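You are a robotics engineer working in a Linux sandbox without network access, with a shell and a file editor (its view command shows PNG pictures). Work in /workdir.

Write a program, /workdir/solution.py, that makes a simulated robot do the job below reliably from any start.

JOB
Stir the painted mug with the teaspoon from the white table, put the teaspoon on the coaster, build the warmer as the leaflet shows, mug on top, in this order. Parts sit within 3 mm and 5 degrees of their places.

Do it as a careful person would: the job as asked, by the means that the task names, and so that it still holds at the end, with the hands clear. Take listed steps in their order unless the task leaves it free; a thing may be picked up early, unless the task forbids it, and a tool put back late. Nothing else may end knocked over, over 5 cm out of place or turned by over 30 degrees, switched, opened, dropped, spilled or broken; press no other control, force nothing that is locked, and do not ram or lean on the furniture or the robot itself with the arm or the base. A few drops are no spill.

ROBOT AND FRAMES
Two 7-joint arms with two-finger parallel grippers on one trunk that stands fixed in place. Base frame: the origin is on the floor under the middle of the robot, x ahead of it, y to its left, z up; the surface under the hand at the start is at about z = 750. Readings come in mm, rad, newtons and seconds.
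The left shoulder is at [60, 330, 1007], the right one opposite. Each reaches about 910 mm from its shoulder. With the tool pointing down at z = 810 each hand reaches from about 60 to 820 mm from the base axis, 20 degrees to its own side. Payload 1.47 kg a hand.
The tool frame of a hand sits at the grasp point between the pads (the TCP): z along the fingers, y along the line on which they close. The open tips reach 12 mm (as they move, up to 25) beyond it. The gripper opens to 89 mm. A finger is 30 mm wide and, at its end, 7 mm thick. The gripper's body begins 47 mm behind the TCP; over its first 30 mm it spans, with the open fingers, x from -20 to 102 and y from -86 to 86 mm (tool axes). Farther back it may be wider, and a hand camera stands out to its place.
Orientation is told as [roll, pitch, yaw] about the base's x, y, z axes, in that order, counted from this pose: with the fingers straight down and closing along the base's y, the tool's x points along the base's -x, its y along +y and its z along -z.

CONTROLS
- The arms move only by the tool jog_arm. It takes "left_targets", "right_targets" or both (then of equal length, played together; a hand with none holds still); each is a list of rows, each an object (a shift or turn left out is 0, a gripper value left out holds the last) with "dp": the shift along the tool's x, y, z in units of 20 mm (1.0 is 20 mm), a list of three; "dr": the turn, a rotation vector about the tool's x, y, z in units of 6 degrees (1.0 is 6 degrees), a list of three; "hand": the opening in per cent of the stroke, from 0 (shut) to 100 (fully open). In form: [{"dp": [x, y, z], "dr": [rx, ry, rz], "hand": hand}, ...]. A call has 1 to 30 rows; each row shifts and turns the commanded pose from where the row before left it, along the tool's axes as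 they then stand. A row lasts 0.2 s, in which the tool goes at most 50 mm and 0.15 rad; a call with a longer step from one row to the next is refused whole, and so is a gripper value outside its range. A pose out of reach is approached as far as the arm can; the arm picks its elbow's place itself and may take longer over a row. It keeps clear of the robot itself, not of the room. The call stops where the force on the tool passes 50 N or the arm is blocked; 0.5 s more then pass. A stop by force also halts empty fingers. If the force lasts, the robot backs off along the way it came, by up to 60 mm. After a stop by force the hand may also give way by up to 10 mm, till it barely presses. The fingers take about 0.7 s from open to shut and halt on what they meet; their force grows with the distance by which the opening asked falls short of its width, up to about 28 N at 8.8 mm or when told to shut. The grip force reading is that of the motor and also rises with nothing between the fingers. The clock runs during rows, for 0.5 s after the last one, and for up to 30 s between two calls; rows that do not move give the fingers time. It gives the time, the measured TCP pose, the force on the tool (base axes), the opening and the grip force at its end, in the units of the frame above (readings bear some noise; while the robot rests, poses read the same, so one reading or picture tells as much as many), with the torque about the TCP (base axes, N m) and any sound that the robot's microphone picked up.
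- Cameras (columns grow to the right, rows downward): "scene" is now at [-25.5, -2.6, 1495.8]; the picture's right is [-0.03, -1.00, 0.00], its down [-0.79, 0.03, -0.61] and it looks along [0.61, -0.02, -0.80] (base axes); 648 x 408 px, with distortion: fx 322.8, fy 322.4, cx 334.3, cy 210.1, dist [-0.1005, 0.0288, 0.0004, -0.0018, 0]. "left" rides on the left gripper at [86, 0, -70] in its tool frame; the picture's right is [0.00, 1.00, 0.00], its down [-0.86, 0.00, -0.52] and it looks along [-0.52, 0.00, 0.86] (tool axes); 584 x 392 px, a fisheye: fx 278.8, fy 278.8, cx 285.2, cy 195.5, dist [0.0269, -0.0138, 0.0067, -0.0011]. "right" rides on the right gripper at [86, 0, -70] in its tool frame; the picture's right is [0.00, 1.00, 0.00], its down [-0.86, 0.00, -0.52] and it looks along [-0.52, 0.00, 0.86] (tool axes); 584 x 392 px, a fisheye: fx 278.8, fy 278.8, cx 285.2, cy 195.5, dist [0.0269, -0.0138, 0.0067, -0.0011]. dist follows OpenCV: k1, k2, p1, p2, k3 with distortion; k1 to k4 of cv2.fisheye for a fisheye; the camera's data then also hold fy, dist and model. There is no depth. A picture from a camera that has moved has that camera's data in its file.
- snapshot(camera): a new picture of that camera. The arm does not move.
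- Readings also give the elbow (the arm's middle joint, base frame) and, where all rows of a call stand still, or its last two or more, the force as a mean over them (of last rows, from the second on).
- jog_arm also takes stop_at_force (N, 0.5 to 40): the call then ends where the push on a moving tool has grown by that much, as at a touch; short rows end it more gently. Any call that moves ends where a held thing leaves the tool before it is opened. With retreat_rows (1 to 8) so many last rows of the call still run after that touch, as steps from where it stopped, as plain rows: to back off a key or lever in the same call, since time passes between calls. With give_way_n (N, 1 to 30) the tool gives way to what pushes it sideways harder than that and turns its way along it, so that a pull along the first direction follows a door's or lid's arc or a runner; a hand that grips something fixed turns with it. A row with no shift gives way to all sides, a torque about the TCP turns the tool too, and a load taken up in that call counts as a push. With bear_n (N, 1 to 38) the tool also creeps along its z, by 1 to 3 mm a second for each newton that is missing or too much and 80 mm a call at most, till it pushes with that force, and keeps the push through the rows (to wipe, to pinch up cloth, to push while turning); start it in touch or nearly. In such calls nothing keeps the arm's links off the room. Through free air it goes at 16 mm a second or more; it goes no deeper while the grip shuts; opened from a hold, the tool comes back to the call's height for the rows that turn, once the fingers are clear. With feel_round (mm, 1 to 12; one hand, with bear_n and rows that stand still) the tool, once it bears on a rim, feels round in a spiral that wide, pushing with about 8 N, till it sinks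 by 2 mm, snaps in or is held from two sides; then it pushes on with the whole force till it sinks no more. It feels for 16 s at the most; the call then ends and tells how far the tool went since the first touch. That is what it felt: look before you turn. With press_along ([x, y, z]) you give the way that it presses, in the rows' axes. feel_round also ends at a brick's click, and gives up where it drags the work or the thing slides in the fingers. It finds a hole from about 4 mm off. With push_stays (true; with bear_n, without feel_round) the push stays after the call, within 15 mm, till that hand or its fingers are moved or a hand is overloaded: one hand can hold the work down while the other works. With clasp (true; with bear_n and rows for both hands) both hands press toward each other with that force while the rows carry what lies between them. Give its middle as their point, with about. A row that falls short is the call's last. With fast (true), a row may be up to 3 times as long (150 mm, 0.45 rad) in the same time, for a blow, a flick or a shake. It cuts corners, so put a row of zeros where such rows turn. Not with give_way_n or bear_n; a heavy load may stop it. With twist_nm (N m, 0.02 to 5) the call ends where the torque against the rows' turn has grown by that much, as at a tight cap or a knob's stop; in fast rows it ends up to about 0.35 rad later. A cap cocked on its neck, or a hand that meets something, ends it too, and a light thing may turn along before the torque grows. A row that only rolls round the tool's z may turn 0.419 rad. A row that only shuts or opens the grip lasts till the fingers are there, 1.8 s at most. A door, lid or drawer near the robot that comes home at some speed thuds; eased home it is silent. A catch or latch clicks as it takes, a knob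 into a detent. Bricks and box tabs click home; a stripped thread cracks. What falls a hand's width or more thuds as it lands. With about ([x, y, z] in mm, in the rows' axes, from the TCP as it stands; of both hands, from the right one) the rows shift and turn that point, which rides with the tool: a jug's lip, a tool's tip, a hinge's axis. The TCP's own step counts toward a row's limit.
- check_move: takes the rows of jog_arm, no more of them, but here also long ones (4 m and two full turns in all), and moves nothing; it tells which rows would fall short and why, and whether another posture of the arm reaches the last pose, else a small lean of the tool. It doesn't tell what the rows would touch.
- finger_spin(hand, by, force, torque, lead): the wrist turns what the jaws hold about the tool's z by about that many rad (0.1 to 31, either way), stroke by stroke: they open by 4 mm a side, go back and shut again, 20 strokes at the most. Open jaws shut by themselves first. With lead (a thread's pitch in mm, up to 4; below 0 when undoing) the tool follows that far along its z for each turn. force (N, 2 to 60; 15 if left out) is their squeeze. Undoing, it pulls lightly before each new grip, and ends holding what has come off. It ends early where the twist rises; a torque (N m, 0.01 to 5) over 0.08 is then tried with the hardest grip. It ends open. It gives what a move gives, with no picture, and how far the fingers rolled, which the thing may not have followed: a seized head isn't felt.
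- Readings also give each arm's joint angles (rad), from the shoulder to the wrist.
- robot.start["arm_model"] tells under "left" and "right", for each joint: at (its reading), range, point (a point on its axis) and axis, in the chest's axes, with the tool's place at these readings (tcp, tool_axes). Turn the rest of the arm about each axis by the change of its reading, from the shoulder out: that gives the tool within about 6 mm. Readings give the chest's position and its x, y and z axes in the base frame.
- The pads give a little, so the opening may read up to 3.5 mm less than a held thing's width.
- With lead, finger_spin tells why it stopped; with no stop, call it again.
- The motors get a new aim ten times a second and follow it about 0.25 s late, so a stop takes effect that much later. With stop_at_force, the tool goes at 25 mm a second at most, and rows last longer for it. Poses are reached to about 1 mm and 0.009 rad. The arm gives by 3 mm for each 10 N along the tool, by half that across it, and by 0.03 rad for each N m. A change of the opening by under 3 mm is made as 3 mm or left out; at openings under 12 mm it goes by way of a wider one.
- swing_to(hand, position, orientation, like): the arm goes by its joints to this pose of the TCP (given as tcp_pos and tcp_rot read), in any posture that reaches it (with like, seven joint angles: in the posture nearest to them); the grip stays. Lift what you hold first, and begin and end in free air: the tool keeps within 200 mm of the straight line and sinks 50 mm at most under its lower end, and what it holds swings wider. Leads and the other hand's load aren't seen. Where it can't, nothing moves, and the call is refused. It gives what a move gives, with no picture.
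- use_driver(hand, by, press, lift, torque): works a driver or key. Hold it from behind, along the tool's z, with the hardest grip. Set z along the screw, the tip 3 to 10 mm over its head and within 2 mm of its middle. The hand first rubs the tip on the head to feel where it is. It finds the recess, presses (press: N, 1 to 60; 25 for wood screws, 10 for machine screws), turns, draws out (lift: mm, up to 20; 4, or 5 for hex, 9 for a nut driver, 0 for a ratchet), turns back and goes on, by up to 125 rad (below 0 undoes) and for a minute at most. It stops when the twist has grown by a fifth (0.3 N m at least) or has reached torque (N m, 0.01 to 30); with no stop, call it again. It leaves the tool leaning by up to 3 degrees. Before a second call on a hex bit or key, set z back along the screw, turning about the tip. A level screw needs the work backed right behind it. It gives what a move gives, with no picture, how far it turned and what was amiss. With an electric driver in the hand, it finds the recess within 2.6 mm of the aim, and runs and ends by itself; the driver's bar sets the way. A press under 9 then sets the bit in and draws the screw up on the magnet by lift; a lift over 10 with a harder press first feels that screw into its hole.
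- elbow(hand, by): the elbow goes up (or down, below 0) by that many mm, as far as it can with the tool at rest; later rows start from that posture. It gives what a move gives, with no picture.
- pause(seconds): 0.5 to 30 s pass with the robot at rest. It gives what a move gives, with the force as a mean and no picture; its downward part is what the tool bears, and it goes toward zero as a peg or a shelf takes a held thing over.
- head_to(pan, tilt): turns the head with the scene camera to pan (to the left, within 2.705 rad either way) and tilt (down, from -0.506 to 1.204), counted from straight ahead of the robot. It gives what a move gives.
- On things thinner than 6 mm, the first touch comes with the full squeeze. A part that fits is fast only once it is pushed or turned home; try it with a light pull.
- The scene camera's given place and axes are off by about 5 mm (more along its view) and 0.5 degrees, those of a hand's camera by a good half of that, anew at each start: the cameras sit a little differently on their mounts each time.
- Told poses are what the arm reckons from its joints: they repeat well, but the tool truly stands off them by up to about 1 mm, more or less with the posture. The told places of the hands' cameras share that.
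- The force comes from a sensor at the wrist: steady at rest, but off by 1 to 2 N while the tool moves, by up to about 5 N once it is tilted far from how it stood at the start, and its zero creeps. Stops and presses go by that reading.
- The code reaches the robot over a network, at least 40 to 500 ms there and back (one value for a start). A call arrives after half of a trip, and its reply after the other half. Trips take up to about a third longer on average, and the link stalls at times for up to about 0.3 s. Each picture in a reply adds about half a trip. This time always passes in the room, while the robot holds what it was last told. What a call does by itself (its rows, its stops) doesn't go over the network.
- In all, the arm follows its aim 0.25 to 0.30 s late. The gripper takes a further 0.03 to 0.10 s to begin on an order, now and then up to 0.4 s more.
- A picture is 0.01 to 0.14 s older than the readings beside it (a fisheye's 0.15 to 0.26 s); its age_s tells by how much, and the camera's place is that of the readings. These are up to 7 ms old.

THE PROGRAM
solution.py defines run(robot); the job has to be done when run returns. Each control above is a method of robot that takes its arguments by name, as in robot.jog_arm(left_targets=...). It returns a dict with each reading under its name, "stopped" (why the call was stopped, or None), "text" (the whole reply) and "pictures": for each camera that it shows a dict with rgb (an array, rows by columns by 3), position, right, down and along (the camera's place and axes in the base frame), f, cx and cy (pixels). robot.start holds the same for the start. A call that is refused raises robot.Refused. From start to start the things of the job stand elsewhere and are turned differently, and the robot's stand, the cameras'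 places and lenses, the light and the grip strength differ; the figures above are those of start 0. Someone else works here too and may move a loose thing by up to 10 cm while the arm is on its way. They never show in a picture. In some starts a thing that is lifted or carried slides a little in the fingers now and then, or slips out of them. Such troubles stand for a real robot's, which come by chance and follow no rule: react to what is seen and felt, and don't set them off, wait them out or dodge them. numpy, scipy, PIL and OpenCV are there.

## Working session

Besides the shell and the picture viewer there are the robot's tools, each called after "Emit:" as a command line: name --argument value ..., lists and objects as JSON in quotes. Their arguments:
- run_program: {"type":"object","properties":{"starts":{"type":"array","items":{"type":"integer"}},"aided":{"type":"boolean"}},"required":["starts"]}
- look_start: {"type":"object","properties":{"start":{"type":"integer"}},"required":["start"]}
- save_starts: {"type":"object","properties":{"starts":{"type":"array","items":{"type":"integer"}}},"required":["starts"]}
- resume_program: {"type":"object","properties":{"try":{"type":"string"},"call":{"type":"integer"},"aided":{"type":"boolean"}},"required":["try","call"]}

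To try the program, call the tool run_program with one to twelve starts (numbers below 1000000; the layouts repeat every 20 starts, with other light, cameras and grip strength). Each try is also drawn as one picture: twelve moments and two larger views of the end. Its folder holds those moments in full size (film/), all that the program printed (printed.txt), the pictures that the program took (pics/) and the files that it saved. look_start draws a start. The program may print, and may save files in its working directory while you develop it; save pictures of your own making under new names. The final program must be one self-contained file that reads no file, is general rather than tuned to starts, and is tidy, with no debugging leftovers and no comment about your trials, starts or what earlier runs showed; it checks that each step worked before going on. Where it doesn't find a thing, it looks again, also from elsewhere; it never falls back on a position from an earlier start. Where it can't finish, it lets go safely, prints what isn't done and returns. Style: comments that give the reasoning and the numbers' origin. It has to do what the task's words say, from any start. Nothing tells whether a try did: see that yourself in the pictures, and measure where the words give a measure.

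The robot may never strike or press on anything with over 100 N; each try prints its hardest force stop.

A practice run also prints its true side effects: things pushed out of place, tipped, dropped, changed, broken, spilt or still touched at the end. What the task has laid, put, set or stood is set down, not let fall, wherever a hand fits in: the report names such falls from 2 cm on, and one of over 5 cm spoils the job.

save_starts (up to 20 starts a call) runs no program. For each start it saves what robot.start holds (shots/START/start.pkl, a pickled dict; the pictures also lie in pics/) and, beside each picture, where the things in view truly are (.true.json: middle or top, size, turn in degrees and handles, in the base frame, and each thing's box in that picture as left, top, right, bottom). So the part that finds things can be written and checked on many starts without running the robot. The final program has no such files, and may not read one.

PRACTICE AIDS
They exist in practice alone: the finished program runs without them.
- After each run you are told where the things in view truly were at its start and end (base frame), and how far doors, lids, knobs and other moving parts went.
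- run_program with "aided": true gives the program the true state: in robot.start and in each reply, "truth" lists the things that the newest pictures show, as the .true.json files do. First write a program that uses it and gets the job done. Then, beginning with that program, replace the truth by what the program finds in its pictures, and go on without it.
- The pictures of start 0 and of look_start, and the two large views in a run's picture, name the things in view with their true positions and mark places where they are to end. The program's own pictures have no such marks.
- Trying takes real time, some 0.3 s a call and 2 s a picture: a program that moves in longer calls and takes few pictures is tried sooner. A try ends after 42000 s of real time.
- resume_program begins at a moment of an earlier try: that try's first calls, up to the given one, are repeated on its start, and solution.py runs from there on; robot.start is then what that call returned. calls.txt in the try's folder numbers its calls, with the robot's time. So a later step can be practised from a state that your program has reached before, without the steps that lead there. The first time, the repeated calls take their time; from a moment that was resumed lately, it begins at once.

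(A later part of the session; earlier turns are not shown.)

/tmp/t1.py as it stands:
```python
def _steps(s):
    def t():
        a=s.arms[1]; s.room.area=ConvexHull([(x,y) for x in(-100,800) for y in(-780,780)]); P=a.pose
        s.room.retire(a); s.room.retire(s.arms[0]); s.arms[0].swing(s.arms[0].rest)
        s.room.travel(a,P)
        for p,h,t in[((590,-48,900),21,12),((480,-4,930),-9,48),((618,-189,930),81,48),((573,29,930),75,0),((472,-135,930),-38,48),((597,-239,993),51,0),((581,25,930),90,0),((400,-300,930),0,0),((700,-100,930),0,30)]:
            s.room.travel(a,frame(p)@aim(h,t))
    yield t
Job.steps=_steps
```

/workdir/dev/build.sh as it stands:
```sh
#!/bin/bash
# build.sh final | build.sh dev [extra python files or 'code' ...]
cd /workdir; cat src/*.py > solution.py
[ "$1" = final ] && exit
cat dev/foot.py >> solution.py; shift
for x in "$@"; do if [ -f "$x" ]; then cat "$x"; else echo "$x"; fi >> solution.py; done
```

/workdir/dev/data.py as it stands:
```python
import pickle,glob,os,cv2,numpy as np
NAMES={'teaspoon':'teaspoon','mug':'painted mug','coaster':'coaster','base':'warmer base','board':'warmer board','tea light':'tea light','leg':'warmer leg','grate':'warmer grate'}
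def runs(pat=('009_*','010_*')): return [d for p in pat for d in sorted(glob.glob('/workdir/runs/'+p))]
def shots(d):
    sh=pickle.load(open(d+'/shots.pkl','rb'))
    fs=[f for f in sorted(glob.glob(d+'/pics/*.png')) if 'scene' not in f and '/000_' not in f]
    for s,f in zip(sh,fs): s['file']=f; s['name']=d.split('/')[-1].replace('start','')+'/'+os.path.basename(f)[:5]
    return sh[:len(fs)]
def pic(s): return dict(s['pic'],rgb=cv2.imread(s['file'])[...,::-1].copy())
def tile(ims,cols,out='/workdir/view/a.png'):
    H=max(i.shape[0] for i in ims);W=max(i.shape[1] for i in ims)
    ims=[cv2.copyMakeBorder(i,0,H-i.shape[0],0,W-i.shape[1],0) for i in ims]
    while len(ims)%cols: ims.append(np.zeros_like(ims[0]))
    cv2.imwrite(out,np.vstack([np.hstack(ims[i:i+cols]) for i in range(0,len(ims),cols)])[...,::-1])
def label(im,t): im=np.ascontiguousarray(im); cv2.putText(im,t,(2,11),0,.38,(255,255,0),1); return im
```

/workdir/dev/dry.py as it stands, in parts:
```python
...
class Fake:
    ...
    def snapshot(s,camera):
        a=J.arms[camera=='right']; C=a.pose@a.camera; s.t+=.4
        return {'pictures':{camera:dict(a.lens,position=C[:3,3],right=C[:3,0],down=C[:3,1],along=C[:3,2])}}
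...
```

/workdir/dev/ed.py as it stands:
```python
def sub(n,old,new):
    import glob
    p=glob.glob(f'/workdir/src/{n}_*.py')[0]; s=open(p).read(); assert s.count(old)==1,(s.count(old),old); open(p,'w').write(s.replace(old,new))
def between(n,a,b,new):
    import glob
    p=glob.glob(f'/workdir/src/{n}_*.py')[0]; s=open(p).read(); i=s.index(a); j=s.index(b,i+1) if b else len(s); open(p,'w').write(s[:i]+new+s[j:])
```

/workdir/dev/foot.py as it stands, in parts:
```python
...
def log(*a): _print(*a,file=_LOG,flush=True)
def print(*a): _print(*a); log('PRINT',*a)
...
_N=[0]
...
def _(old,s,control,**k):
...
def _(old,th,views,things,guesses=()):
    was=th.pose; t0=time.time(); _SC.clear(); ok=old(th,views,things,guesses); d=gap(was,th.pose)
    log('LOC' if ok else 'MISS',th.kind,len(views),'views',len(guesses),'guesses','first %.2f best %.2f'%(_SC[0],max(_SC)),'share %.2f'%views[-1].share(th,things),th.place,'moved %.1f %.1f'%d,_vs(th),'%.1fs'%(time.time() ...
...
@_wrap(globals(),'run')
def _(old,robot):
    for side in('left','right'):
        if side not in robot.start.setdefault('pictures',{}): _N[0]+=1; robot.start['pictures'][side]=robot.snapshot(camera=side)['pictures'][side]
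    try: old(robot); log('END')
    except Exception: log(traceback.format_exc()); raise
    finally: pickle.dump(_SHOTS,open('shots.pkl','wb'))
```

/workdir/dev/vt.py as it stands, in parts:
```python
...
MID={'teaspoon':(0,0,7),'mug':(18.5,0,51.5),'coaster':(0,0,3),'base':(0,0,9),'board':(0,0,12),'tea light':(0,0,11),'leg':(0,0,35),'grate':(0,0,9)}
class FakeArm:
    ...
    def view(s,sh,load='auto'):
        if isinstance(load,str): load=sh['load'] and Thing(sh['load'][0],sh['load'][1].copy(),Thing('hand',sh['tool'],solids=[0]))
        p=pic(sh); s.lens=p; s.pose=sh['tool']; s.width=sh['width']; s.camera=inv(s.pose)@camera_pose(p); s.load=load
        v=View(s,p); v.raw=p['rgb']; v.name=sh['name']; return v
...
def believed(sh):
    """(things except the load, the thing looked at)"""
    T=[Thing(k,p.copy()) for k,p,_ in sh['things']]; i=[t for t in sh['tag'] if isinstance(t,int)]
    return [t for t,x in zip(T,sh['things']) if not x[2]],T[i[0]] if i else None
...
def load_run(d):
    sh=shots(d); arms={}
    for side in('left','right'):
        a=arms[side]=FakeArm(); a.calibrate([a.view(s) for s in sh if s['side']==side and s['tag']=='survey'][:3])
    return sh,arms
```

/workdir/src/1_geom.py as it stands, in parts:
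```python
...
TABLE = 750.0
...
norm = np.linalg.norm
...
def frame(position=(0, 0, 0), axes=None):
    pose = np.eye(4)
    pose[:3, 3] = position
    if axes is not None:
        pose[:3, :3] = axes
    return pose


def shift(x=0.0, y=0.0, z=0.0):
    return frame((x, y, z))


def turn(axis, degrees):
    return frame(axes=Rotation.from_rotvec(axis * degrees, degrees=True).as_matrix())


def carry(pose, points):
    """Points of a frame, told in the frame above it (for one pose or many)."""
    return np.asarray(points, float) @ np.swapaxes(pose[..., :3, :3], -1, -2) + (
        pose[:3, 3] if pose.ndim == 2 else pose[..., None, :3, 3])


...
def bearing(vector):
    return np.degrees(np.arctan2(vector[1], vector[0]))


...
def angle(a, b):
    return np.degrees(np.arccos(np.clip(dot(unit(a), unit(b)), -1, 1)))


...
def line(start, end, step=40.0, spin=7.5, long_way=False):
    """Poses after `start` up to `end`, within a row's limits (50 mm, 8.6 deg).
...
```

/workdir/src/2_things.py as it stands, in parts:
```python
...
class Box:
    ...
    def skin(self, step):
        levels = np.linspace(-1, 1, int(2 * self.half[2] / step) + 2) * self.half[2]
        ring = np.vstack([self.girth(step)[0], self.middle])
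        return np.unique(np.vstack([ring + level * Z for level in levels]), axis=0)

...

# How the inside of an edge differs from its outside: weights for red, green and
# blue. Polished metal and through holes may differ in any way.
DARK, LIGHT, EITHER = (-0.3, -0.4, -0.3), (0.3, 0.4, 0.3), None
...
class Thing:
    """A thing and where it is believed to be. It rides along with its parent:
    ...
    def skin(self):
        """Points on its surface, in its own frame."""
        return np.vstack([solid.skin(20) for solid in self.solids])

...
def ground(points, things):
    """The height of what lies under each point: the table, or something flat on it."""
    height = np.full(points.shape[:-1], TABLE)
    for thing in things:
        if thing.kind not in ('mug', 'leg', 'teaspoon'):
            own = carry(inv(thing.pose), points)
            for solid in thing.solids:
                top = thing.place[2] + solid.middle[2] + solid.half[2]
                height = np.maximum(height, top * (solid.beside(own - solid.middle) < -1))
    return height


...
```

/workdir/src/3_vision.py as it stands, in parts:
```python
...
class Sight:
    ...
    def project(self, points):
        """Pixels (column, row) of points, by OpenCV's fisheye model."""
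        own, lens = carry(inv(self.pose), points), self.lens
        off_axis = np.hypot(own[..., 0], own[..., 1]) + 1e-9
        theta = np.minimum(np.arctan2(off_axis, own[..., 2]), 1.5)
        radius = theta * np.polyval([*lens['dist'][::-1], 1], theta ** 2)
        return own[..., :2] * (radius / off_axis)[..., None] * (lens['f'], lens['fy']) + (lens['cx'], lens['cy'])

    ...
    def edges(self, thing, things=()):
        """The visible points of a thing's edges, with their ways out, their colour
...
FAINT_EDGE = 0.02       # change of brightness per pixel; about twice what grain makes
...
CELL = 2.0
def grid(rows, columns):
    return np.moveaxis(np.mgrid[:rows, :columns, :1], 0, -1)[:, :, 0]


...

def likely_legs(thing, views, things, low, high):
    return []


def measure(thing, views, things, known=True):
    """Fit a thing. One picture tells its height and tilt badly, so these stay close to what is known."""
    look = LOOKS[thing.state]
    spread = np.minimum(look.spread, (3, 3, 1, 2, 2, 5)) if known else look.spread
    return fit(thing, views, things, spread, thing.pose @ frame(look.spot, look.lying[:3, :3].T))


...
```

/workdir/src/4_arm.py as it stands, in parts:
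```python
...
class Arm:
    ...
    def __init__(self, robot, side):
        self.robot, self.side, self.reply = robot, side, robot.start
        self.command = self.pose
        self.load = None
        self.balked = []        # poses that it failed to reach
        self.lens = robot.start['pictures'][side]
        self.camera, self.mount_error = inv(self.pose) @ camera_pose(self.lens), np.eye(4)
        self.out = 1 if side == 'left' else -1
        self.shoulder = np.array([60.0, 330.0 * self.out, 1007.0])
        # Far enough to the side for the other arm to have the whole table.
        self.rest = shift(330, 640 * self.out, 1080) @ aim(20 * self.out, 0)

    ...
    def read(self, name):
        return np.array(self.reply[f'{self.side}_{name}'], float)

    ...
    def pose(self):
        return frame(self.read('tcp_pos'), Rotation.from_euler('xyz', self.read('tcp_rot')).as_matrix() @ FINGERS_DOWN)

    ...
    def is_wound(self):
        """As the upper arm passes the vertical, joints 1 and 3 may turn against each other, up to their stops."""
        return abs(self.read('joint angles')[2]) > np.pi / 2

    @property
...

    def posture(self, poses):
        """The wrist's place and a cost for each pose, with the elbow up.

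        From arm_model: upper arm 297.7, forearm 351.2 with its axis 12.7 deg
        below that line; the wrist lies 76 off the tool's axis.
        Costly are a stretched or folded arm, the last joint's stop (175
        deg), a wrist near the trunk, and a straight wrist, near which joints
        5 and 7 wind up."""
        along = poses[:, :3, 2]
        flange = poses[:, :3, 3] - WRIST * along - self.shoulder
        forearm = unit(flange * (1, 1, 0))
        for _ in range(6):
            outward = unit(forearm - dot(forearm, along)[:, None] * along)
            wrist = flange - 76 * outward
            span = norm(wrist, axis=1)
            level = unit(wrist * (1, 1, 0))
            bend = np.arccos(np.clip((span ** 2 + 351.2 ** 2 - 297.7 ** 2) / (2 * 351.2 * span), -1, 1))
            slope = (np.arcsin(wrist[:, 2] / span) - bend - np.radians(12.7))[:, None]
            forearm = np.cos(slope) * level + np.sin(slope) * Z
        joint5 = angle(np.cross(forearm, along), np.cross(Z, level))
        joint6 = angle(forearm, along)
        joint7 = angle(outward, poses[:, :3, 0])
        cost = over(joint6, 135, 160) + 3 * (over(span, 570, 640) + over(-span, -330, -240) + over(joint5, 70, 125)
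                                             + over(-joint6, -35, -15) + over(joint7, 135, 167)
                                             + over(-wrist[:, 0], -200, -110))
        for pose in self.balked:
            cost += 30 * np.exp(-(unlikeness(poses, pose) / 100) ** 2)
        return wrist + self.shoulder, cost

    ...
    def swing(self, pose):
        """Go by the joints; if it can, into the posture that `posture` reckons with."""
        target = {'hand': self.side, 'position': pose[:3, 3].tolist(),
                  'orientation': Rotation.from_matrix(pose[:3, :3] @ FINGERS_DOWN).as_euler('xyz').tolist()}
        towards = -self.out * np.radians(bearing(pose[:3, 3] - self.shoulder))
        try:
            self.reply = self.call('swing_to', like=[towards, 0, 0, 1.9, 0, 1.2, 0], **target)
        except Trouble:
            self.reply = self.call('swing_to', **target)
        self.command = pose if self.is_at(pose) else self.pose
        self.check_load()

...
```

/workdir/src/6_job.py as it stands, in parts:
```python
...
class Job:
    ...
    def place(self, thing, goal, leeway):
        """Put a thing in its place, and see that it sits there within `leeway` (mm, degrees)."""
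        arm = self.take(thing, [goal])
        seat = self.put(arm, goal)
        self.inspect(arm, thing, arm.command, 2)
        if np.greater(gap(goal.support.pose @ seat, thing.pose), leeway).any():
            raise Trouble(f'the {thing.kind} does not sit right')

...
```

Emit:
resume_program --try "017_start113" --call 106 --aided true

```text
start 113: the program crashed; ended at 186 s after 0 calls; force stops 0; side effects: teaspoon was dropped, not set down; teaspoon was let fall 6 cm into its place; picture: runs/018_start113/film.png
truly, at the start (base frame, mm): teaspoon middle [458.0, -211.0, 757.0], turned 170.0 degrees; painted mug middle [476.0, 27.0, 801.0], turned -116.0 degrees; coaster middle [597.0, -355.0, 753.0], turned 13.0 degrees; warmer base middle [698.0, -155.0, 759.0], turned -54.0 degrees; warmer leg middle [592.0, 147.0, 793.0], turned -90.0 degrees; warmer leg middle [632.0, 147.0, 793.0], turned -90.0 degrees; warmer leg middle [592.0, 111.0, 793.0], turned -90.0 degrees; warmer leg middle [632.0, 111.0, 793.0], turned -90.0 degrees; tea light middle [628.0, 51.0, 769.0], turned -15.0 degrees; warmer grate middle [725.0, 105.0, 775.0], turned -90.0 degrees
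truly, at the end (base frame, mm): teaspoon middle [527.0, -376.0, 757.0], turned -108.0 degrees; painted mug middle [476.0, 27.0, 801.0], turned -116.0 degrees; coaster middle [597.0, -355.0, 753.0], turned 13.0 degrees; warmer base middle [698.0, -155.0, 759.0], turned -54.0 degrees; warmer leg middle [592.0, 147.0, 793.0], turned -90.0 degrees; warmer leg middle [632.0, 147.0, 793.0], turned -90.0 degrees; warmer leg middle [592.0, 111.0, 793.0], turned -90.0 degrees; warmer leg middle [632.0, 111.0, 793.0], turned -90.0 degrees; tea light middle [584.0, -33.0, 761.0], turned 9.0 degrees; warmer grate middle [725.0, 105.0, 775.0], turned -90.0 degrees; warmer board middle [680.0, 105.0, 762.0], turned -90.0 degrees; lid middle [785.0, 225.0, 849.0], turned -75.0 degrees; small dish middle [825.0, -10.0, 763.0], turned -90.0 degrees; carob jar middle [785.0, 225.0, 801.0], turned -75.0 degrees; kitchen scale tare button middle [622.0, 390.0, 769.0], slid to -0.0 (shut 0.0, open 2.0); lid middle [950.0, 240.0, 951.0], turned -78.0 degrees
truly, parts that move: kitchen scale tare button slides from 0 (shut) to 2 (open) mm: -0 at the start, -0 to -0 on the way, -0 at the end
Traceback (most recent call last):
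  File "solution.py", line 1445, in <lambda>
    new=lambda *a,**k:f(old,*a,**k)
                      ~^^^^^^^^^^^^
  File "solution.py", line 1497, in _
    try: old(robot); log('END')
         ~~~^^^^^^^
  File "solution.py", line 1414, in run
    job = Job(robot)
  File "solution.py", line 1445, in <lambda>
    new=lambda *a,**k:f(old,*a,**k)
                      ~^^^^^^^^^^^^
  File "solution.py", line 1491, in _
    def _(old,s,robot): _J[:]=[s]; old(s,robot)
                                   ~~~^^^^^^^^^
  File "solution.py", line 1165, in __init__
    self.arms = [Arm(robot, 'left'), Arm(robot, 'right')]
                 ~~~^^^^^^^^^^^^^^^
  File "solution.py", line 754, in __init__
    self.lens = robot.start['pictures'][side]
                ~~~~~~~~~~~~~~~~~~~~~~~^^^^^^
KeyError: 'left'
```

```bash
cd /workdir && python3 - <<'E'
s=open('dev/foot.py').read()
s=s.replace("""def _(old,robot):
    try: old(robot)""","""def _(old,robot):
    for side in('left','right'):
        if side not in robot.start.setdefault('pictures',{}): _N[0]+=1; robot.start['pictures'][side]=robot.snapshot(camera=side)['pictures'][side]
    try: old(robot)""")
open('dev/foot.py','w').write(s)
E
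grep -c "setdefault" dev/foot.py; grep -c "def retire" src/5_plan.py; dev/build.sh dev /tmp/t1.py
```

```text
1
1
```

Emit:
resume_program --try "017_start113" --call 106 --aided true

```text
start 113: the program ran to its end; ended at 276 s after 33 calls; force stops 0; side effects: teaspoon was dropped, not set down; teaspoon was let fall 6 cm into its place; picture: runs/019_start113/film.png
truly, at the start (base frame, mm): teaspoon middle [458.0, -211.0, 757.0], turned 170.0 degrees; painted mug middle [476.0, 27.0, 801.0], turned -116.0 degrees; coaster middle [597.0, -355.0, 753.0], turned 13.0 degrees; warmer base middle [698.0, -155.0, 759.0], turned -54.0 degrees; warmer leg middle [592.0, 147.0, 793.0], turned -90.0 degrees; warmer leg middle [632.0, 147.0, 793.0], turned -90.0 degrees; warmer leg middle [592.0, 111.0, 793.0], turned -90.0 degrees; warmer leg middle [632.0, 111.0, 793.0], turned -90.0 degrees; tea light middle [628.0, 51.0, 769.0], turned -15.0 degrees; warmer grate middle [725.0, 105.0, 775.0], turned -90.0 degrees
truly, at the end (base frame, mm): teaspoon middle [527.0, -376.0, 757.0], turned -108.0 degrees; painted mug middle [476.0, 27.0, 801.0], turned -116.0 degrees; coaster middle [597.0, -355.0, 753.0], turned 13.0 degrees; warmer base middle [698.0, -155.0, 759.0], turned -54.0 degrees; warmer leg middle [592.0, 147.0, 793.0], turned -90.0 degrees; warmer leg middle [632.0, 147.0, 793.0], turned -90.0 degrees; warmer leg middle [592.0, 111.0, 793.0], turned -90.0 degrees; warmer leg middle [632.0, 111.0, 793.0], turned -90.0 degrees; tea light middle [584.0, -33.0, 761.0], turned 9.0 degrees; warmer grate middle [725.0, 105.0, 775.0], turned -90.0 degrees
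truly, parts that move: kitchen scale tare button slides from 0 (shut) to 2 (open) mm: -0 at the start, -0 to -0 on the way, -0 at the end
```

```bash
cd /workdir && dev/L 019 113 | sed 's/ F \[[^]]*\]//' | cut -c1-200
```

```text
 . 3 10 192.7 r 28 [331.3 -640.6 1079.4] h -20 t 0 w 88.8 j [52 -59 -58 107 -49 106 14]
 . 4 12 194.0 l swing_to [329.7 639.8 1080.3] h 20 t 0 w 88.8 j [-26 -14 -20 112 -5 81 -25]
 . 6 19 200.8 r 28 [572.9 29.7 928.6] h 75 t 0 w 88.8 j [173 -56 -107 75 -53 85 -14]
 . 8 27 207.5 r 28 [331.3 -640.9 1079.2] h -20 t 0 w 88.8 j [51 -58 -58 107 -48 105 14]
 . 10 33 213.8 r 26 [590.3 -48.1 899.4] h 21 t 12 w 88.8 j [153 -45 -109 102 -53 59 39]
 . 12 41 220.2 r 26 [330.8 -640.7 1079.7] h -20 t 0 w 88.8 j [50 -57 -58 108 -48 105 13]
 . 14 48 226.5 r 26 [480.5 -3.6 929.9] h -9 t 48 w 88.8 j [69 4 -21 129 -70 40 112]
 . 16 56 233.4 r 29 [618.1 -188.7 929.9] h 81 t 48 w 88.8 j [29 23 -35 107 68 70 -120]
 . 18 60 236.9 r 11 [573.5 29.1 930.2] h 75 t 0 w 88.8 j [62 39 -40 77 25 73 -54]
 . 20 67 243.0 r 25 [472.5 -135.6 929.3] h -38 t 48 w 88.8 j [132 54 -94 140 12 34 70]
 . 22 73 248.6 r 22 [331.3 -641.2 1079.2] h -20 t 0 w 88.8 j [97 15 -150 112 8 81 -36]
 . 23 77 252.3 r swing_to [329.6 -639.9 1080.2] h -20 t 0 w 88.8 j [-24 -14 -21 112 -5 81 -24]
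 . 25 83 257.4 r 20 [596.5 -238.9 993.7] h 51 t 0 w 88.8 j [4 14 6 96 -1 71 -41]
 . 27 87 261.2 r 13 [580.6 24.7 930.5] h 90 t 0 w 88.8 j [22 35 17 76 -10 71 -50]
 . 29 92 265.5 r 16 [399.9 -300.5 930.3] h 0 t 0 w 88.8 j [2 -23 3 146 1 57 4]
 . 31 96 269.9 r 16 [699.7 -99.8 930.5] h 0 t 30 w 88.8 j [16 26 6 99 -28 30 42]
 . 33 103 276.2 r 26 [330.6 -640.2 1080.2] h -20 t 0 w 88.8 j [-18 -15 -27 112 -7 81 -23]
END
```

```bash
cd /workdir && ls runs/016_start100/film | head -20; python3 - <<'E'
import cv2,glob,numpy as np
ds=sorted(glob.glob('/workdir/runs/01[67]_*'))
ims=[cv2.resize(cv2.imread(sorted(glob.glob(d+'/film/*'))[1]),(384,288),interpolation=cv2.INTER_AREA) for d in ds]
while len(ims)%5: ims.append(ims[0]*0)
cv2.imwrite('/workdir/view/a.png',np.vstack([np.hstack(ims[i:i+5]) for i in range(0,len(ims),5)]))
E
```

```text
00_0s.png
01_25s.png
02_66s.png
03_87s.png
04_117s.png
05_148s.png
06_222s.png
07_278s.png
08_345s.png
09_434s.png
10_596s.png
11_684s.png
```

View /workdir/view/a.png

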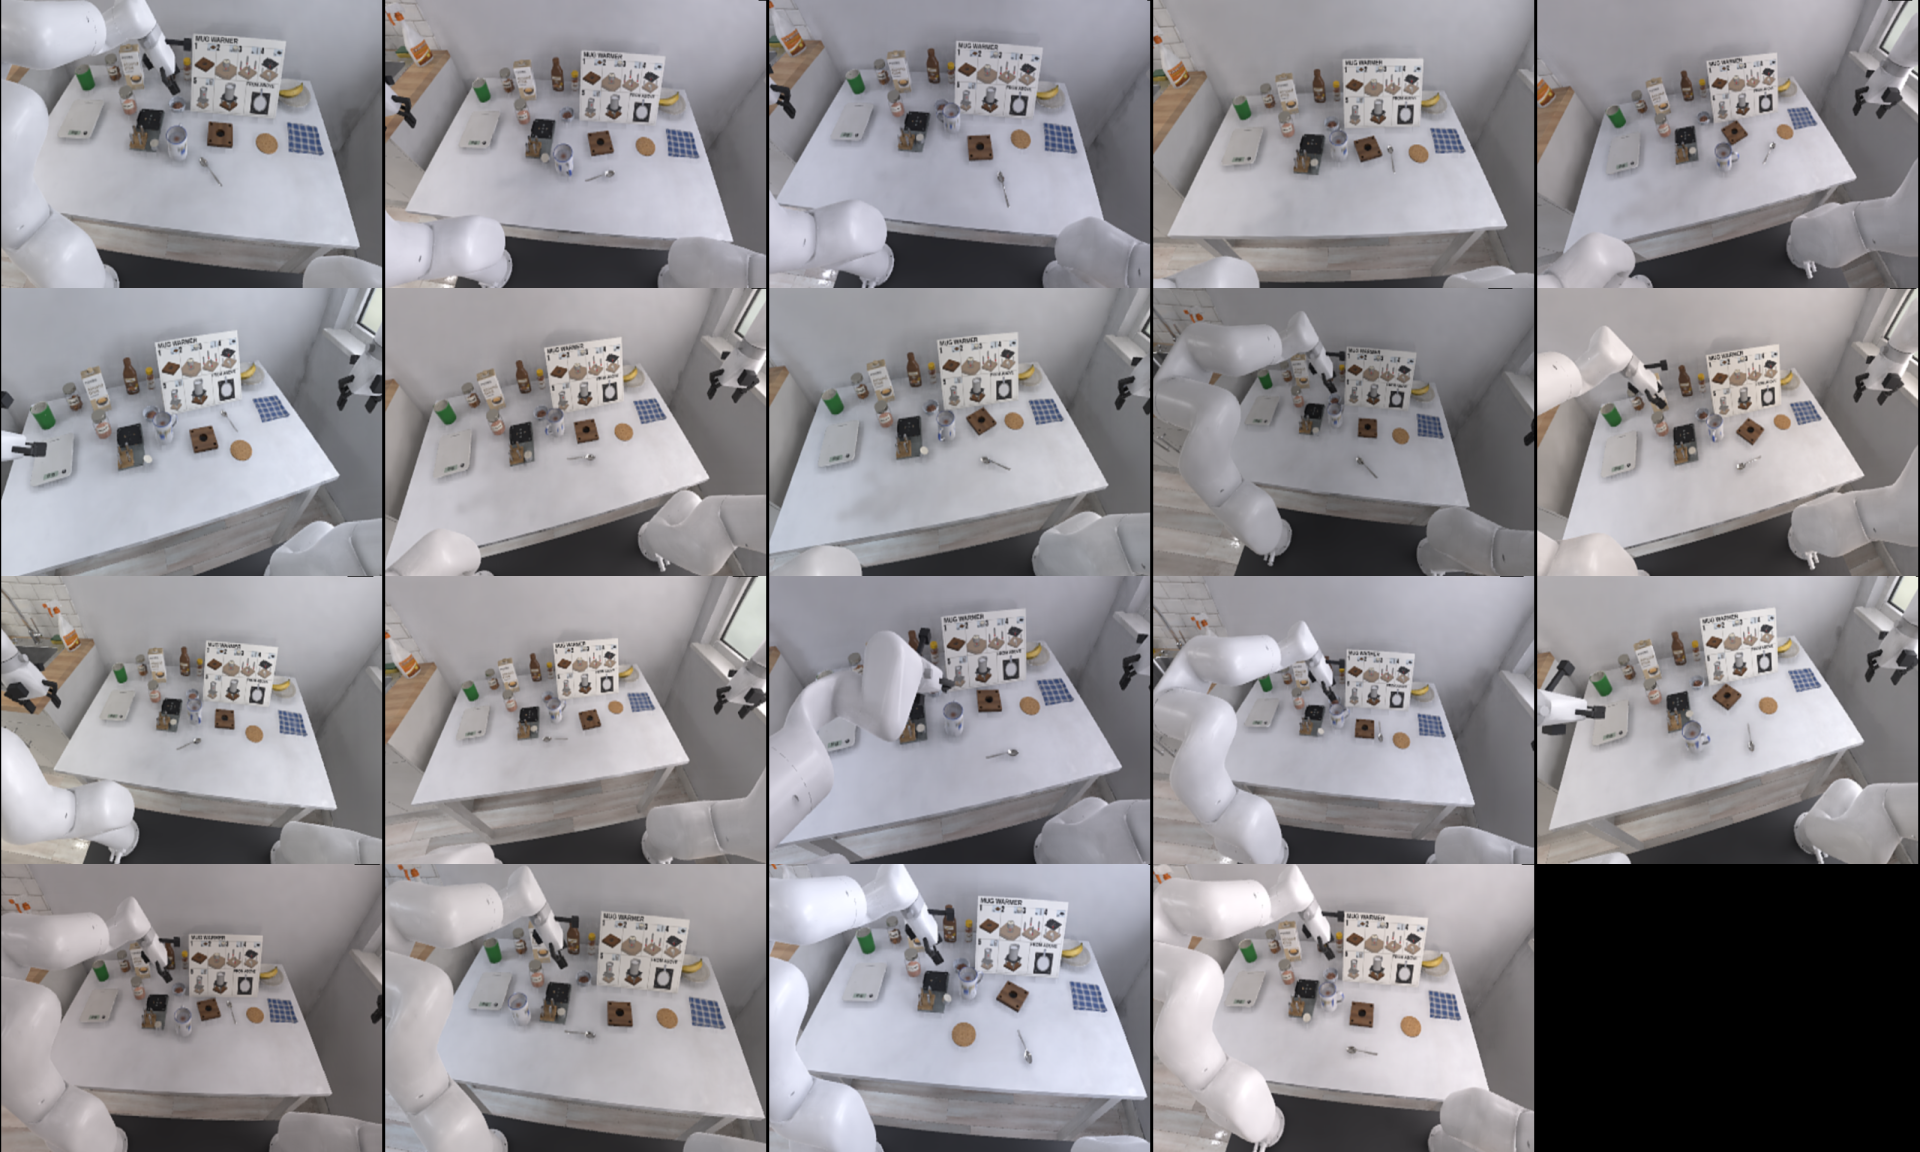

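```bash
cd /workdir && cat > /tmp/fk.py <<'E'
import pickle,numpy as np,cv2,json,glob
from scipy.spatial.transform import Rotation as R
np.set_printoptions(precision=0,suppress=True)
m=pickle.load(open('shots/0/start.pkl','rb'))['arm_model']['right']
def fk(q):
    p=np.array(m['tcp'],float)
    for i in range(6,-1,-1): p=R.from_rotvec(np.array(m['axis'][i])*(np.radians(q[i])-m['at'][i])).apply(p-m['point'][i])+m['point'][i]
    return p+(0,0,1007)
b=np.array([-24,-14,-21,112,-5,81,-24])
for a in([97,15,-150,112,8,81,-36],[52,-59,-58,107,-49,106,14],[-170,15,125,112,-8,81,-10]):
    P=np.array([fk(a+(b-a)*t) for t in np.linspace(0,1,21)]); print(P.min(0),P.max(0))
E
python3 /tmp/fk.py; cat dev/cam.py | head -30; python3 - <<'E'
import cv2,glob,numpy as np
ims=[cv2.imread(glob.glob(f'/workdir/shots/{n}/pics/*scene.png')[0])[:,324:] for n in (4,5,6,10)]
cv2.imwrite('/workdir/view/a.png',np.hstack(ims))
E
```

```text
[ 335. -644.  986.] [ 340. -637. 1080.]
[ 300. -640. 1080.] [ 335. -609. 1157.]
[ 331. -649.  976.] [ 339. -637. 1080.]
import numpy as np, cv2, json
class Cam:
        d=json.load(open(path+'.json')); s.d=d
        s.rgb=cv2.imread(path+'.png')[...,::-1].copy()
        s.p=np.array(d['position']); M=np.array([d['right'],d['down'],d['along']]).T
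        u,_,v=np.linalg.svd(M); s.R=u@v
    def proj(s,P):
        d=s.d;q=(np.asarray(P,float)-s.p)@s.R;k=d['dist']
        if d['model']=='fisheye':
            r=np.hypot(q[...,0],q[...,1])+1e-9;t=np.arctan2(r,q[...,2]);t2=t*t
            m=t*(1+t2*(k[0]+t2*(k[1]+t2*(k[2]+t2*k[3]))))/r;x=q[...,0]*m;y=q[...,1]*m
        else:
            a=q[...,0]/q[...,2];b=q[...,1]/q[...,2];r2=a*a+b*b;m=1+r2*(k[0]+r2*(k[1]+r2*k[4]))
            x=a*m+2*k[2]*a*b+k[3]*(r2+2*a*a);y=b*m+k[2]*(r2+2*b*b)+2*k[3]*a*b
        return np.stack([d['f']*x+d['cx'],d['fy']*y+d['cy']],-1)
    def plane(s,o,ex,ey,hx,hy,res):
        a,b=np.meshgrid(np.arange(-hx,hx+1e-6,res),np.arange(-hy,hy+1e-6,res))
        P=np.array(o,float)+a[...,None]*np.array(ex)+b[...,None]*np.array(ey)
        uv=s.proj(P).astype(np.float32)
        return cv2.remap(s.rgb,uv[...,0],uv[...,1],cv2.INTER_CUBIC)
def grid(im,hx,hy,res,step=10):
    im=im.copy();ov=im.copy()
    for a in range(-int(hx//step)*step,hx+1,step):
        x=int(round((a+hx)/res));cv2.line(ov,(x,0),(x,im.shape[0]),(0,255,0),1);cv2.putText(im,str(a),(x+1,10),0,.35,(255,0,0));cv2.putText(ov,str(a),(x+1,10),0,.35,(255,0,0))
    for a in range(-int(hy//step)*step,hy+1,step):
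        y=int(round((a+hy)/res));cv2.line(ov,(0,y),(im.shape[1],y),(0,255,0),1);cv2.putText(im,str(a),(1,y-1),0,.35,(255,0,0));cv2.putText(ov,str(a),(1,y-1),0,.35,(255,0,0))
    return cv2.addWeighted(im,.75,ov,.25,0)
```

View /workdir/view/a.png

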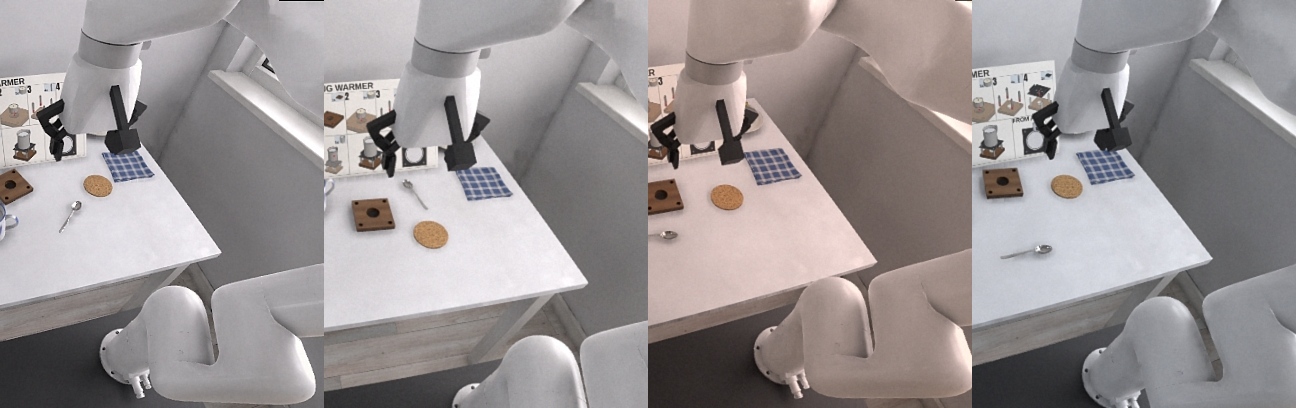

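```bash
cd /workdir && cat > /tmp/ed1.py <<'E'
exec(open('/workdir/dev/ed.py').read())
sub(4,'''        # Far enough to the side for the other arm to have the whole table.
        self.rest = shift(330, 640 * self.out, 1080)''','''        # Far enough to the side for the other arm to have the whole table, with the upper arm upright.
        self.rest = shift(400, 640 * self.out, 1080)''')
sub(4,'''        return abs(self.read('joint angles')[2]) > np.pi / 2
''','''        return abs(self.read('joint angles') - self.plain_joints(self.pose))[[0, 2]].max() > 1.4
''')
sub(4,'''    def posture(self, poses):''','''    def plain_joints(self, pose):
        """Roughly the joint angles with the arm in the upright plane through a pose."""
        return [-self.out * np.radians(bearing(pose[:3, 3] - self.shoulder)), 0, 0, 1.9, 0, 1.2, 0]

    def posture(self, poses):''')
sub(4,'''        towards = -self.out * np.radians(bearing(pose[:3, 3] - self.shoulder))
''','')
sub(4,'like=[towards, 0, 0, 1.9, 0, 1.2, 0]','like=self.plain_joints(pose)')
E
python3 /tmp/ed1.py
cat > /tmp/d1.py <<'E'
exec(open('/workdir/dev/vt.py').read())
def drops():
    out=[]
    for d in runs(['017_*']):
        sh,arms=load_run(d); D=[s for s in sh if 'dropped' in s['tag']]
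        for i in range(0,len(D)-2,3):
            three=D[i:i+3]; things,th=believed(three[0]); views=[]
            for s in three: a=copy.copy(arms[s['side']]); views.append(a.view(s))
            c=[t for x in three for t in x['truth'] if t['name']==NAMES[th.kind] and all(o is th or o.kind!=th.kind or norm(carry(o.pose,MID[o.kind])-t['centre'])>6 for o in things)]
            out.append((th,things,views,c[0]))
    return out
E
cat > /tmp/d2.py <<'E'
exec(open('/tmp/d1.py').read())
ims=[]
for th,things,views,t in drops():
    if th.kind=='leg' and t['tilt']>5:
        for v in views:
            c=v.project(np.array(t['centre'])); z=160/(110*279/norm(v.pose[:3,3]-t['centre']))
            M=np.array([[z,0,80-z*c[0]],[0,z,80-z*c[1]]]); ims.append(label(cv2.warpAffine(np.clip(v.rgb**.8*200,0,255).astype(np.uint8),M,(160,160),flags=cv2.INTER_CUBIC),v.name[4:]))
tile(ims,9)
E
python3 /tmp/d2.py
```

```text
(no output)
```

View /workdir/view/a.png

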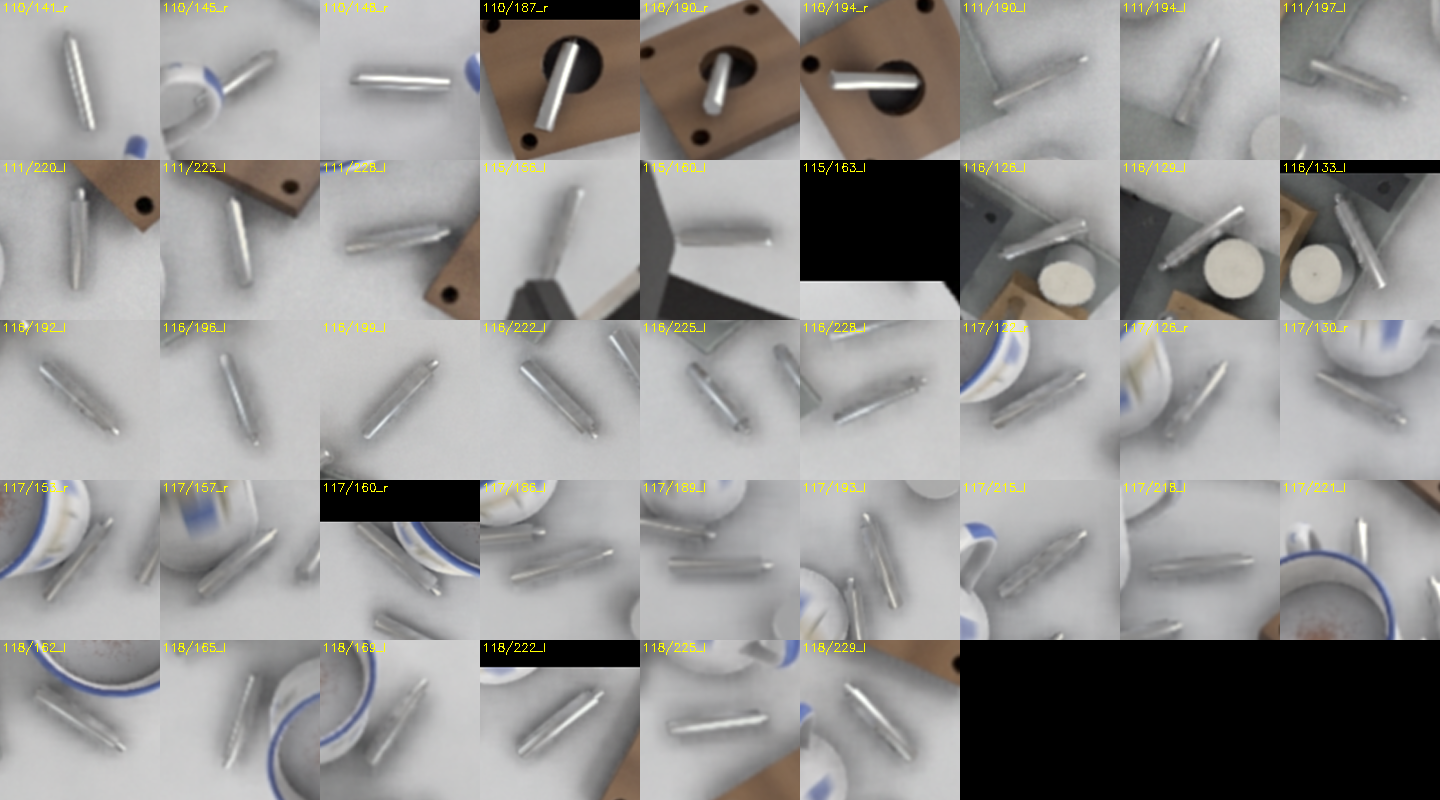

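```bash
cd /workdir && cat > /tmp/ed1.py <<'E'
exec(open('/workdir/dev/ed.py').read())
between(3,'def likely_legs(','def measure(','''def streaks(view, things):
    """Three pictures in one. The first two tell how clear the lines are that no known thing accounts
    for, times the cosine and the sine of twice their angle; the third, where the view is free."""
    down, right = np.gradient(np.log(view.rgb.mean(2) + 0.2))
    lines = np.dstack([down ** 2 - right ** 2, -2 * right * down]) / (right ** 2 + down ** 2 + FAINT_EDGE ** 2)[..., None]
    free = (ndimage.minimum_filter(view.rgb[..., 1], 9) > 0.02).astype(np.float32)
    for thing in things:
        for pixel in view.project(view.edges(thing, things)[0]).round().astype(int):
            cv2.circle(lines, pixel, 3, (0, 0), -1)
    for thing in view.screens + [thing for thing in things if thing.kind in TALL]:
        for solid in thing.solids:
            cv2.fillConvexPoly(free, cv2.convexHull(view.project(carry(thing.pose, solid.skin(10))).astype(np.int32)), 0)
    free = ndimage.minimum_filter(free, 7)[..., None]
    return cv2.GaussianBlur(np.dstack([lines * free, free]), (0, 0), 1.5)


def likely_legs(thing, views, things, low, high):
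    """Where a leg may lie or stand. It has the table's colour, but it is streaked lengthwise."""
    others = [other for other in things if other is not thing]
    spots = np.append(low, TABLE) + CELL * grid(*np.ceil(np.subtract(high, low) / CELL).astype(int))
    spots[..., 2] = ground(spots, others)
    pictures = [streaks(view, others) for view in views]

    def streaked(height, way):
        total, count = 0.0, 0.7
        for view, picture in zip(views, pictures):
            pixels = view.project(spots + height * Z)
            twice = 2 * np.angle((view.project(spots + height * Z + way) - pixels) @ (1, 1j))
            cosine, sine, free = cv2.split(cv2.remap(picture, pixels.astype(np.float32), None, cv2.INTER_LINEAR))
            total, count = total + cosine * np.cos(twice) + sine * np.sin(twice), count + free
        return total / count

    # Lines that run on past a leg's ends, or beside it, belong to something else.
    offsets = CELL * (grid(61, 61) - (30, 30, 0))
    upright = np.mean([streaked(height, Z) for height in range(10, 60, 9)], axis=0)
    beyond = np.max([streaked(height, Z) for height in (-20, 90)], axis=0).clip(0)
    matches, stances = [cv2.blur(upright - beyond, (5, 5))], [np.eye(4)]
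    for heading in range(0, 180, 10):
        own = abs(carry(turn(Z, -heading), offsets))
        along, across, top = own[..., 0], own[..., 1], streaked(7, turn(Z, heading)[:3, 0])
        on, past, beside = (cv2.filter2D(top, -1, part / part.sum()) for part in (
            (along < 32) & (across < 7), (abs(along - 48) < 8) & (across < 7), (along < 32) & (abs(across - 25) < 5)))
        matches.append(on - past.clip(0) - beside.clip(0))
        stances.append(shift(z=6) @ turn(Z, heading) @ turn(Y, 90) @ shift(z=-33))
    best, which = np.max(matches, axis=0), np.argmax(matches, axis=0)
    peaks = np.argwhere((best == ndimage.maximum_filter(best, 15)) & (best > 0.05))
    return [(best[i, j], frame(spots[i, j]) @ stances[which[i, j]]) for i, j in sorted(peaks, key=lambda p: -best[tuple(p)])[:5]]


''')
sub(2,"if thing.kind not in ('mug', 'leg', 'teaspoon'):","if thing.kind not in TALL:")
sub(2,"\n# How the inside of an edge","TALL = ('mug', 'leg', 'teaspoon')\n\n# How the inside of an edge")
E
python3 /tmp/ed1.py
cat >> /tmp/d1.py <<'E'
def real():
    out=[]
    for d,ns in(('016_start104',(227,230,233)),('016_start114',(310,325,328))):
        sh,arms=load_run('/workdir/runs/'+d); three=[s for s in sh if int(s['name'][-5:-2]) in ns]
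        things,_=believed(three[-1]); views=[copy.copy(arms[s['side']]).view(s) for s in three]
        T=[t for x in three for t in x['truth'] if t['name']=='warmer leg']
        things=[o for o in things if o.kind!='leg' or any(norm(carry(o.pose,MID['leg'])-t['centre'])<4 for t in T)]
        c=[t for t in T if all(o.kind!='leg' or norm(carry(o.pose,MID[o.kind])-t['centre'])>6 for o in things)]
        th=Thing('leg',frame(np.array(c[0]['centre'])+(20,20,0))); out.append((th,things+[th],views,c[0]))
    return out
E
cat > /tmp/d2.py <<'E'
exec(open('/tmp/d1.py').read())
for th,things,views,t in real()+drops():
    if th.kind=='leg':
        t0=time.time(); G=likely_legs(th,views,things,th.place[:2]-250,th.place[:2]+250)
        print(views[0].name,t['centre'],t['tilt'],' '.join('%.2f%s(%.0f)'%(l,'U' if p[2,2]>.7 else '',norm(carry(p,MID['leg'])-t['centre'])) for l,p in G),'%.1fs'%(time.time()-t0))
E
python3 /tmp/d2.py
```

```text
016_104/227_r [578.0, 73.0, 793.0] 0 0.38(194) 0.38(186) 0.30(214) 0.28U(221) 0.27(272) 0.9s
016_114/310_l [620.0, -209.0, 774.0] 90 0.40(352) 0.39(18) 0.32(319) 0.30(293) 0.30(246) 0.8s
017_110/141_r [661.0, -56.0, 756.0] 90 0.40(1) 0.37(89) 0.34(135) 0.34U(128) 0.33(145) 0.8s
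017_110/187_r [653.0, -253.0, 769.0] 111 0.40(5) 0.38(224) 0.35(64) 0.34U(225) 0.32(72) 0.8s
017_111/159_l [592.0, 311.0, 793.0] 0 0.42(262) 0.31U(250) 0.24(76) 0.24U(238) 0.24(184) 0.8s
017_111/190_l [589.0, 215.0, 760.0] 98 0.41(264) 0.39(161) 0.31U(249) 0.27(7) 0.26(103) 0.9s
017_111/220_l [614.0, 76.0, 756.0] 90 0.41(4) 0.32(55) 0.24(351) 0.24(393) 0.24(203) 0.8s
017_111/251_l [631.0, 346.0, 793.0] 0 0.34(221) 0.32(294) 0.29(298) 0.28(295) 0.27(294) 0.8s
017_115/127_l [541.0, 261.0, 793.0] 0 0.37(253) 0.37(282) 0.34(236) 0.33(275) 0.30(251) 0.8s
017_115/156_l [324.0, 164.0, 756.0] 90 0.33(436) 0.33(463) 0.30(426) 0.29(421) 0.28(251) 0.9s
017_115/189_l [580.0, 261.0, 793.0] 0 0.36(220) 0.35U(255) 0.33(203) 0.31(283) 0.30(222) 0.8s
017_115/219_l [580.0, 296.0, 793.0] 0 0.35(262) 0.30(254) 0.30(220) 0.27(278) 0.27(280) 0.9s
017_116/126_l [595.0, 158.0, 764.0] 90 0.39(3) 0.35(218) 0.30(183) 0.30(176) 0.30(182) 0.9s
017_116/161_r [542.0, 248.0, 793.0] 0 0.40(281) 0.34(315) 0.33(282) 0.32(254) 0.31(282) 0.9s
017_116/192_l [547.0, 76.0, 756.0] 90 0.32(6) 0.31(204) 0.29(215) 0.29(117) 0.28(288) 0.9s
017_116/222_l [505.0, 110.0, 756.0] 90 0.35(7) 0.32(241) 0.31(167) 0.25(127) 0.24(261) 0.9s
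017_117/122_r [646.0, 1.0, 756.0] 90 0.38U(340) 0.38(8) 0.34(143) 0.33(125) 0.29(184) 0.8s
017_117/153_r [638.0, 40.0, 756.0] 90 0.35(181) 0.34(145) 0.33(8) 0.32(60) 0.31(128) 0.8s
017_117/186_l [630.0, -11.0, 756.0] 90 0.35(276) 0.33(126) 0.33(85) 0.33(193) 0.29U(343) 0.9s
017_117/215_l [705.0, -37.0, 756.0] 90 0.39(135) 0.37(230) 0.34(153) 0.34(147) 0.32U(286) 0.9s
017_118/133_l [492.0, 310.0, 793.0] 0 0.37(280) 0.36(292) 0.33(257) 0.32(237) 0.30(78) 0.8s
017_118/162_l [495.0, 188.0, 756.0] 90 0.48(113) 0.39(16) 0.39(265) 0.38(220) 0.35(207) 0.8s
017_118/192_l [533.0, 310.0, 793.0] 0 0.34(238) 0.34(303) 0.33(288) 0.33(271) 0.31(190) 0.8s
017_118/222_l [510.0, 105.0, 756.0] 90 0.38(5) 0.29(33) 0.26(128) 0.24(45) 0.23(174) 0.8s
```

```bash
cd /workdir; cat > /tmp/d3.py <<'E'
exec(open('/tmp/d1.py').read())
ims=[]
for th,things,views,t in real()+drops():
    if th.kind=='leg' and views[0].name[4:11] in('104/227','114/310','111/190','118/162'):
        G=likely_legs(th,views,things,th.place[:2]-250,th.place[:2]+250)
        for v in views:
            im=v.raw.copy()
            for k,(l,p) in enumerate(G):
                a,b=v.project(carry(p,[(0,0,0),(0,0,66)])).astype(int); cv2.line(im,a,b,(255,0,0),1); cv2.putText(im,str(k),a,0,.5,(255,0,0))
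            cv2.circle(im,v.project(np.array(t['centre'])).astype(int),14,(0,255,0),1)
            ims.append(cv2.resize(im,None,fx=.85,fy=.85,interpolation=cv2.INTER_AREA))
tile(ims,3)
E
python3 /tmp/d3.py
```

```text
(no output)
```

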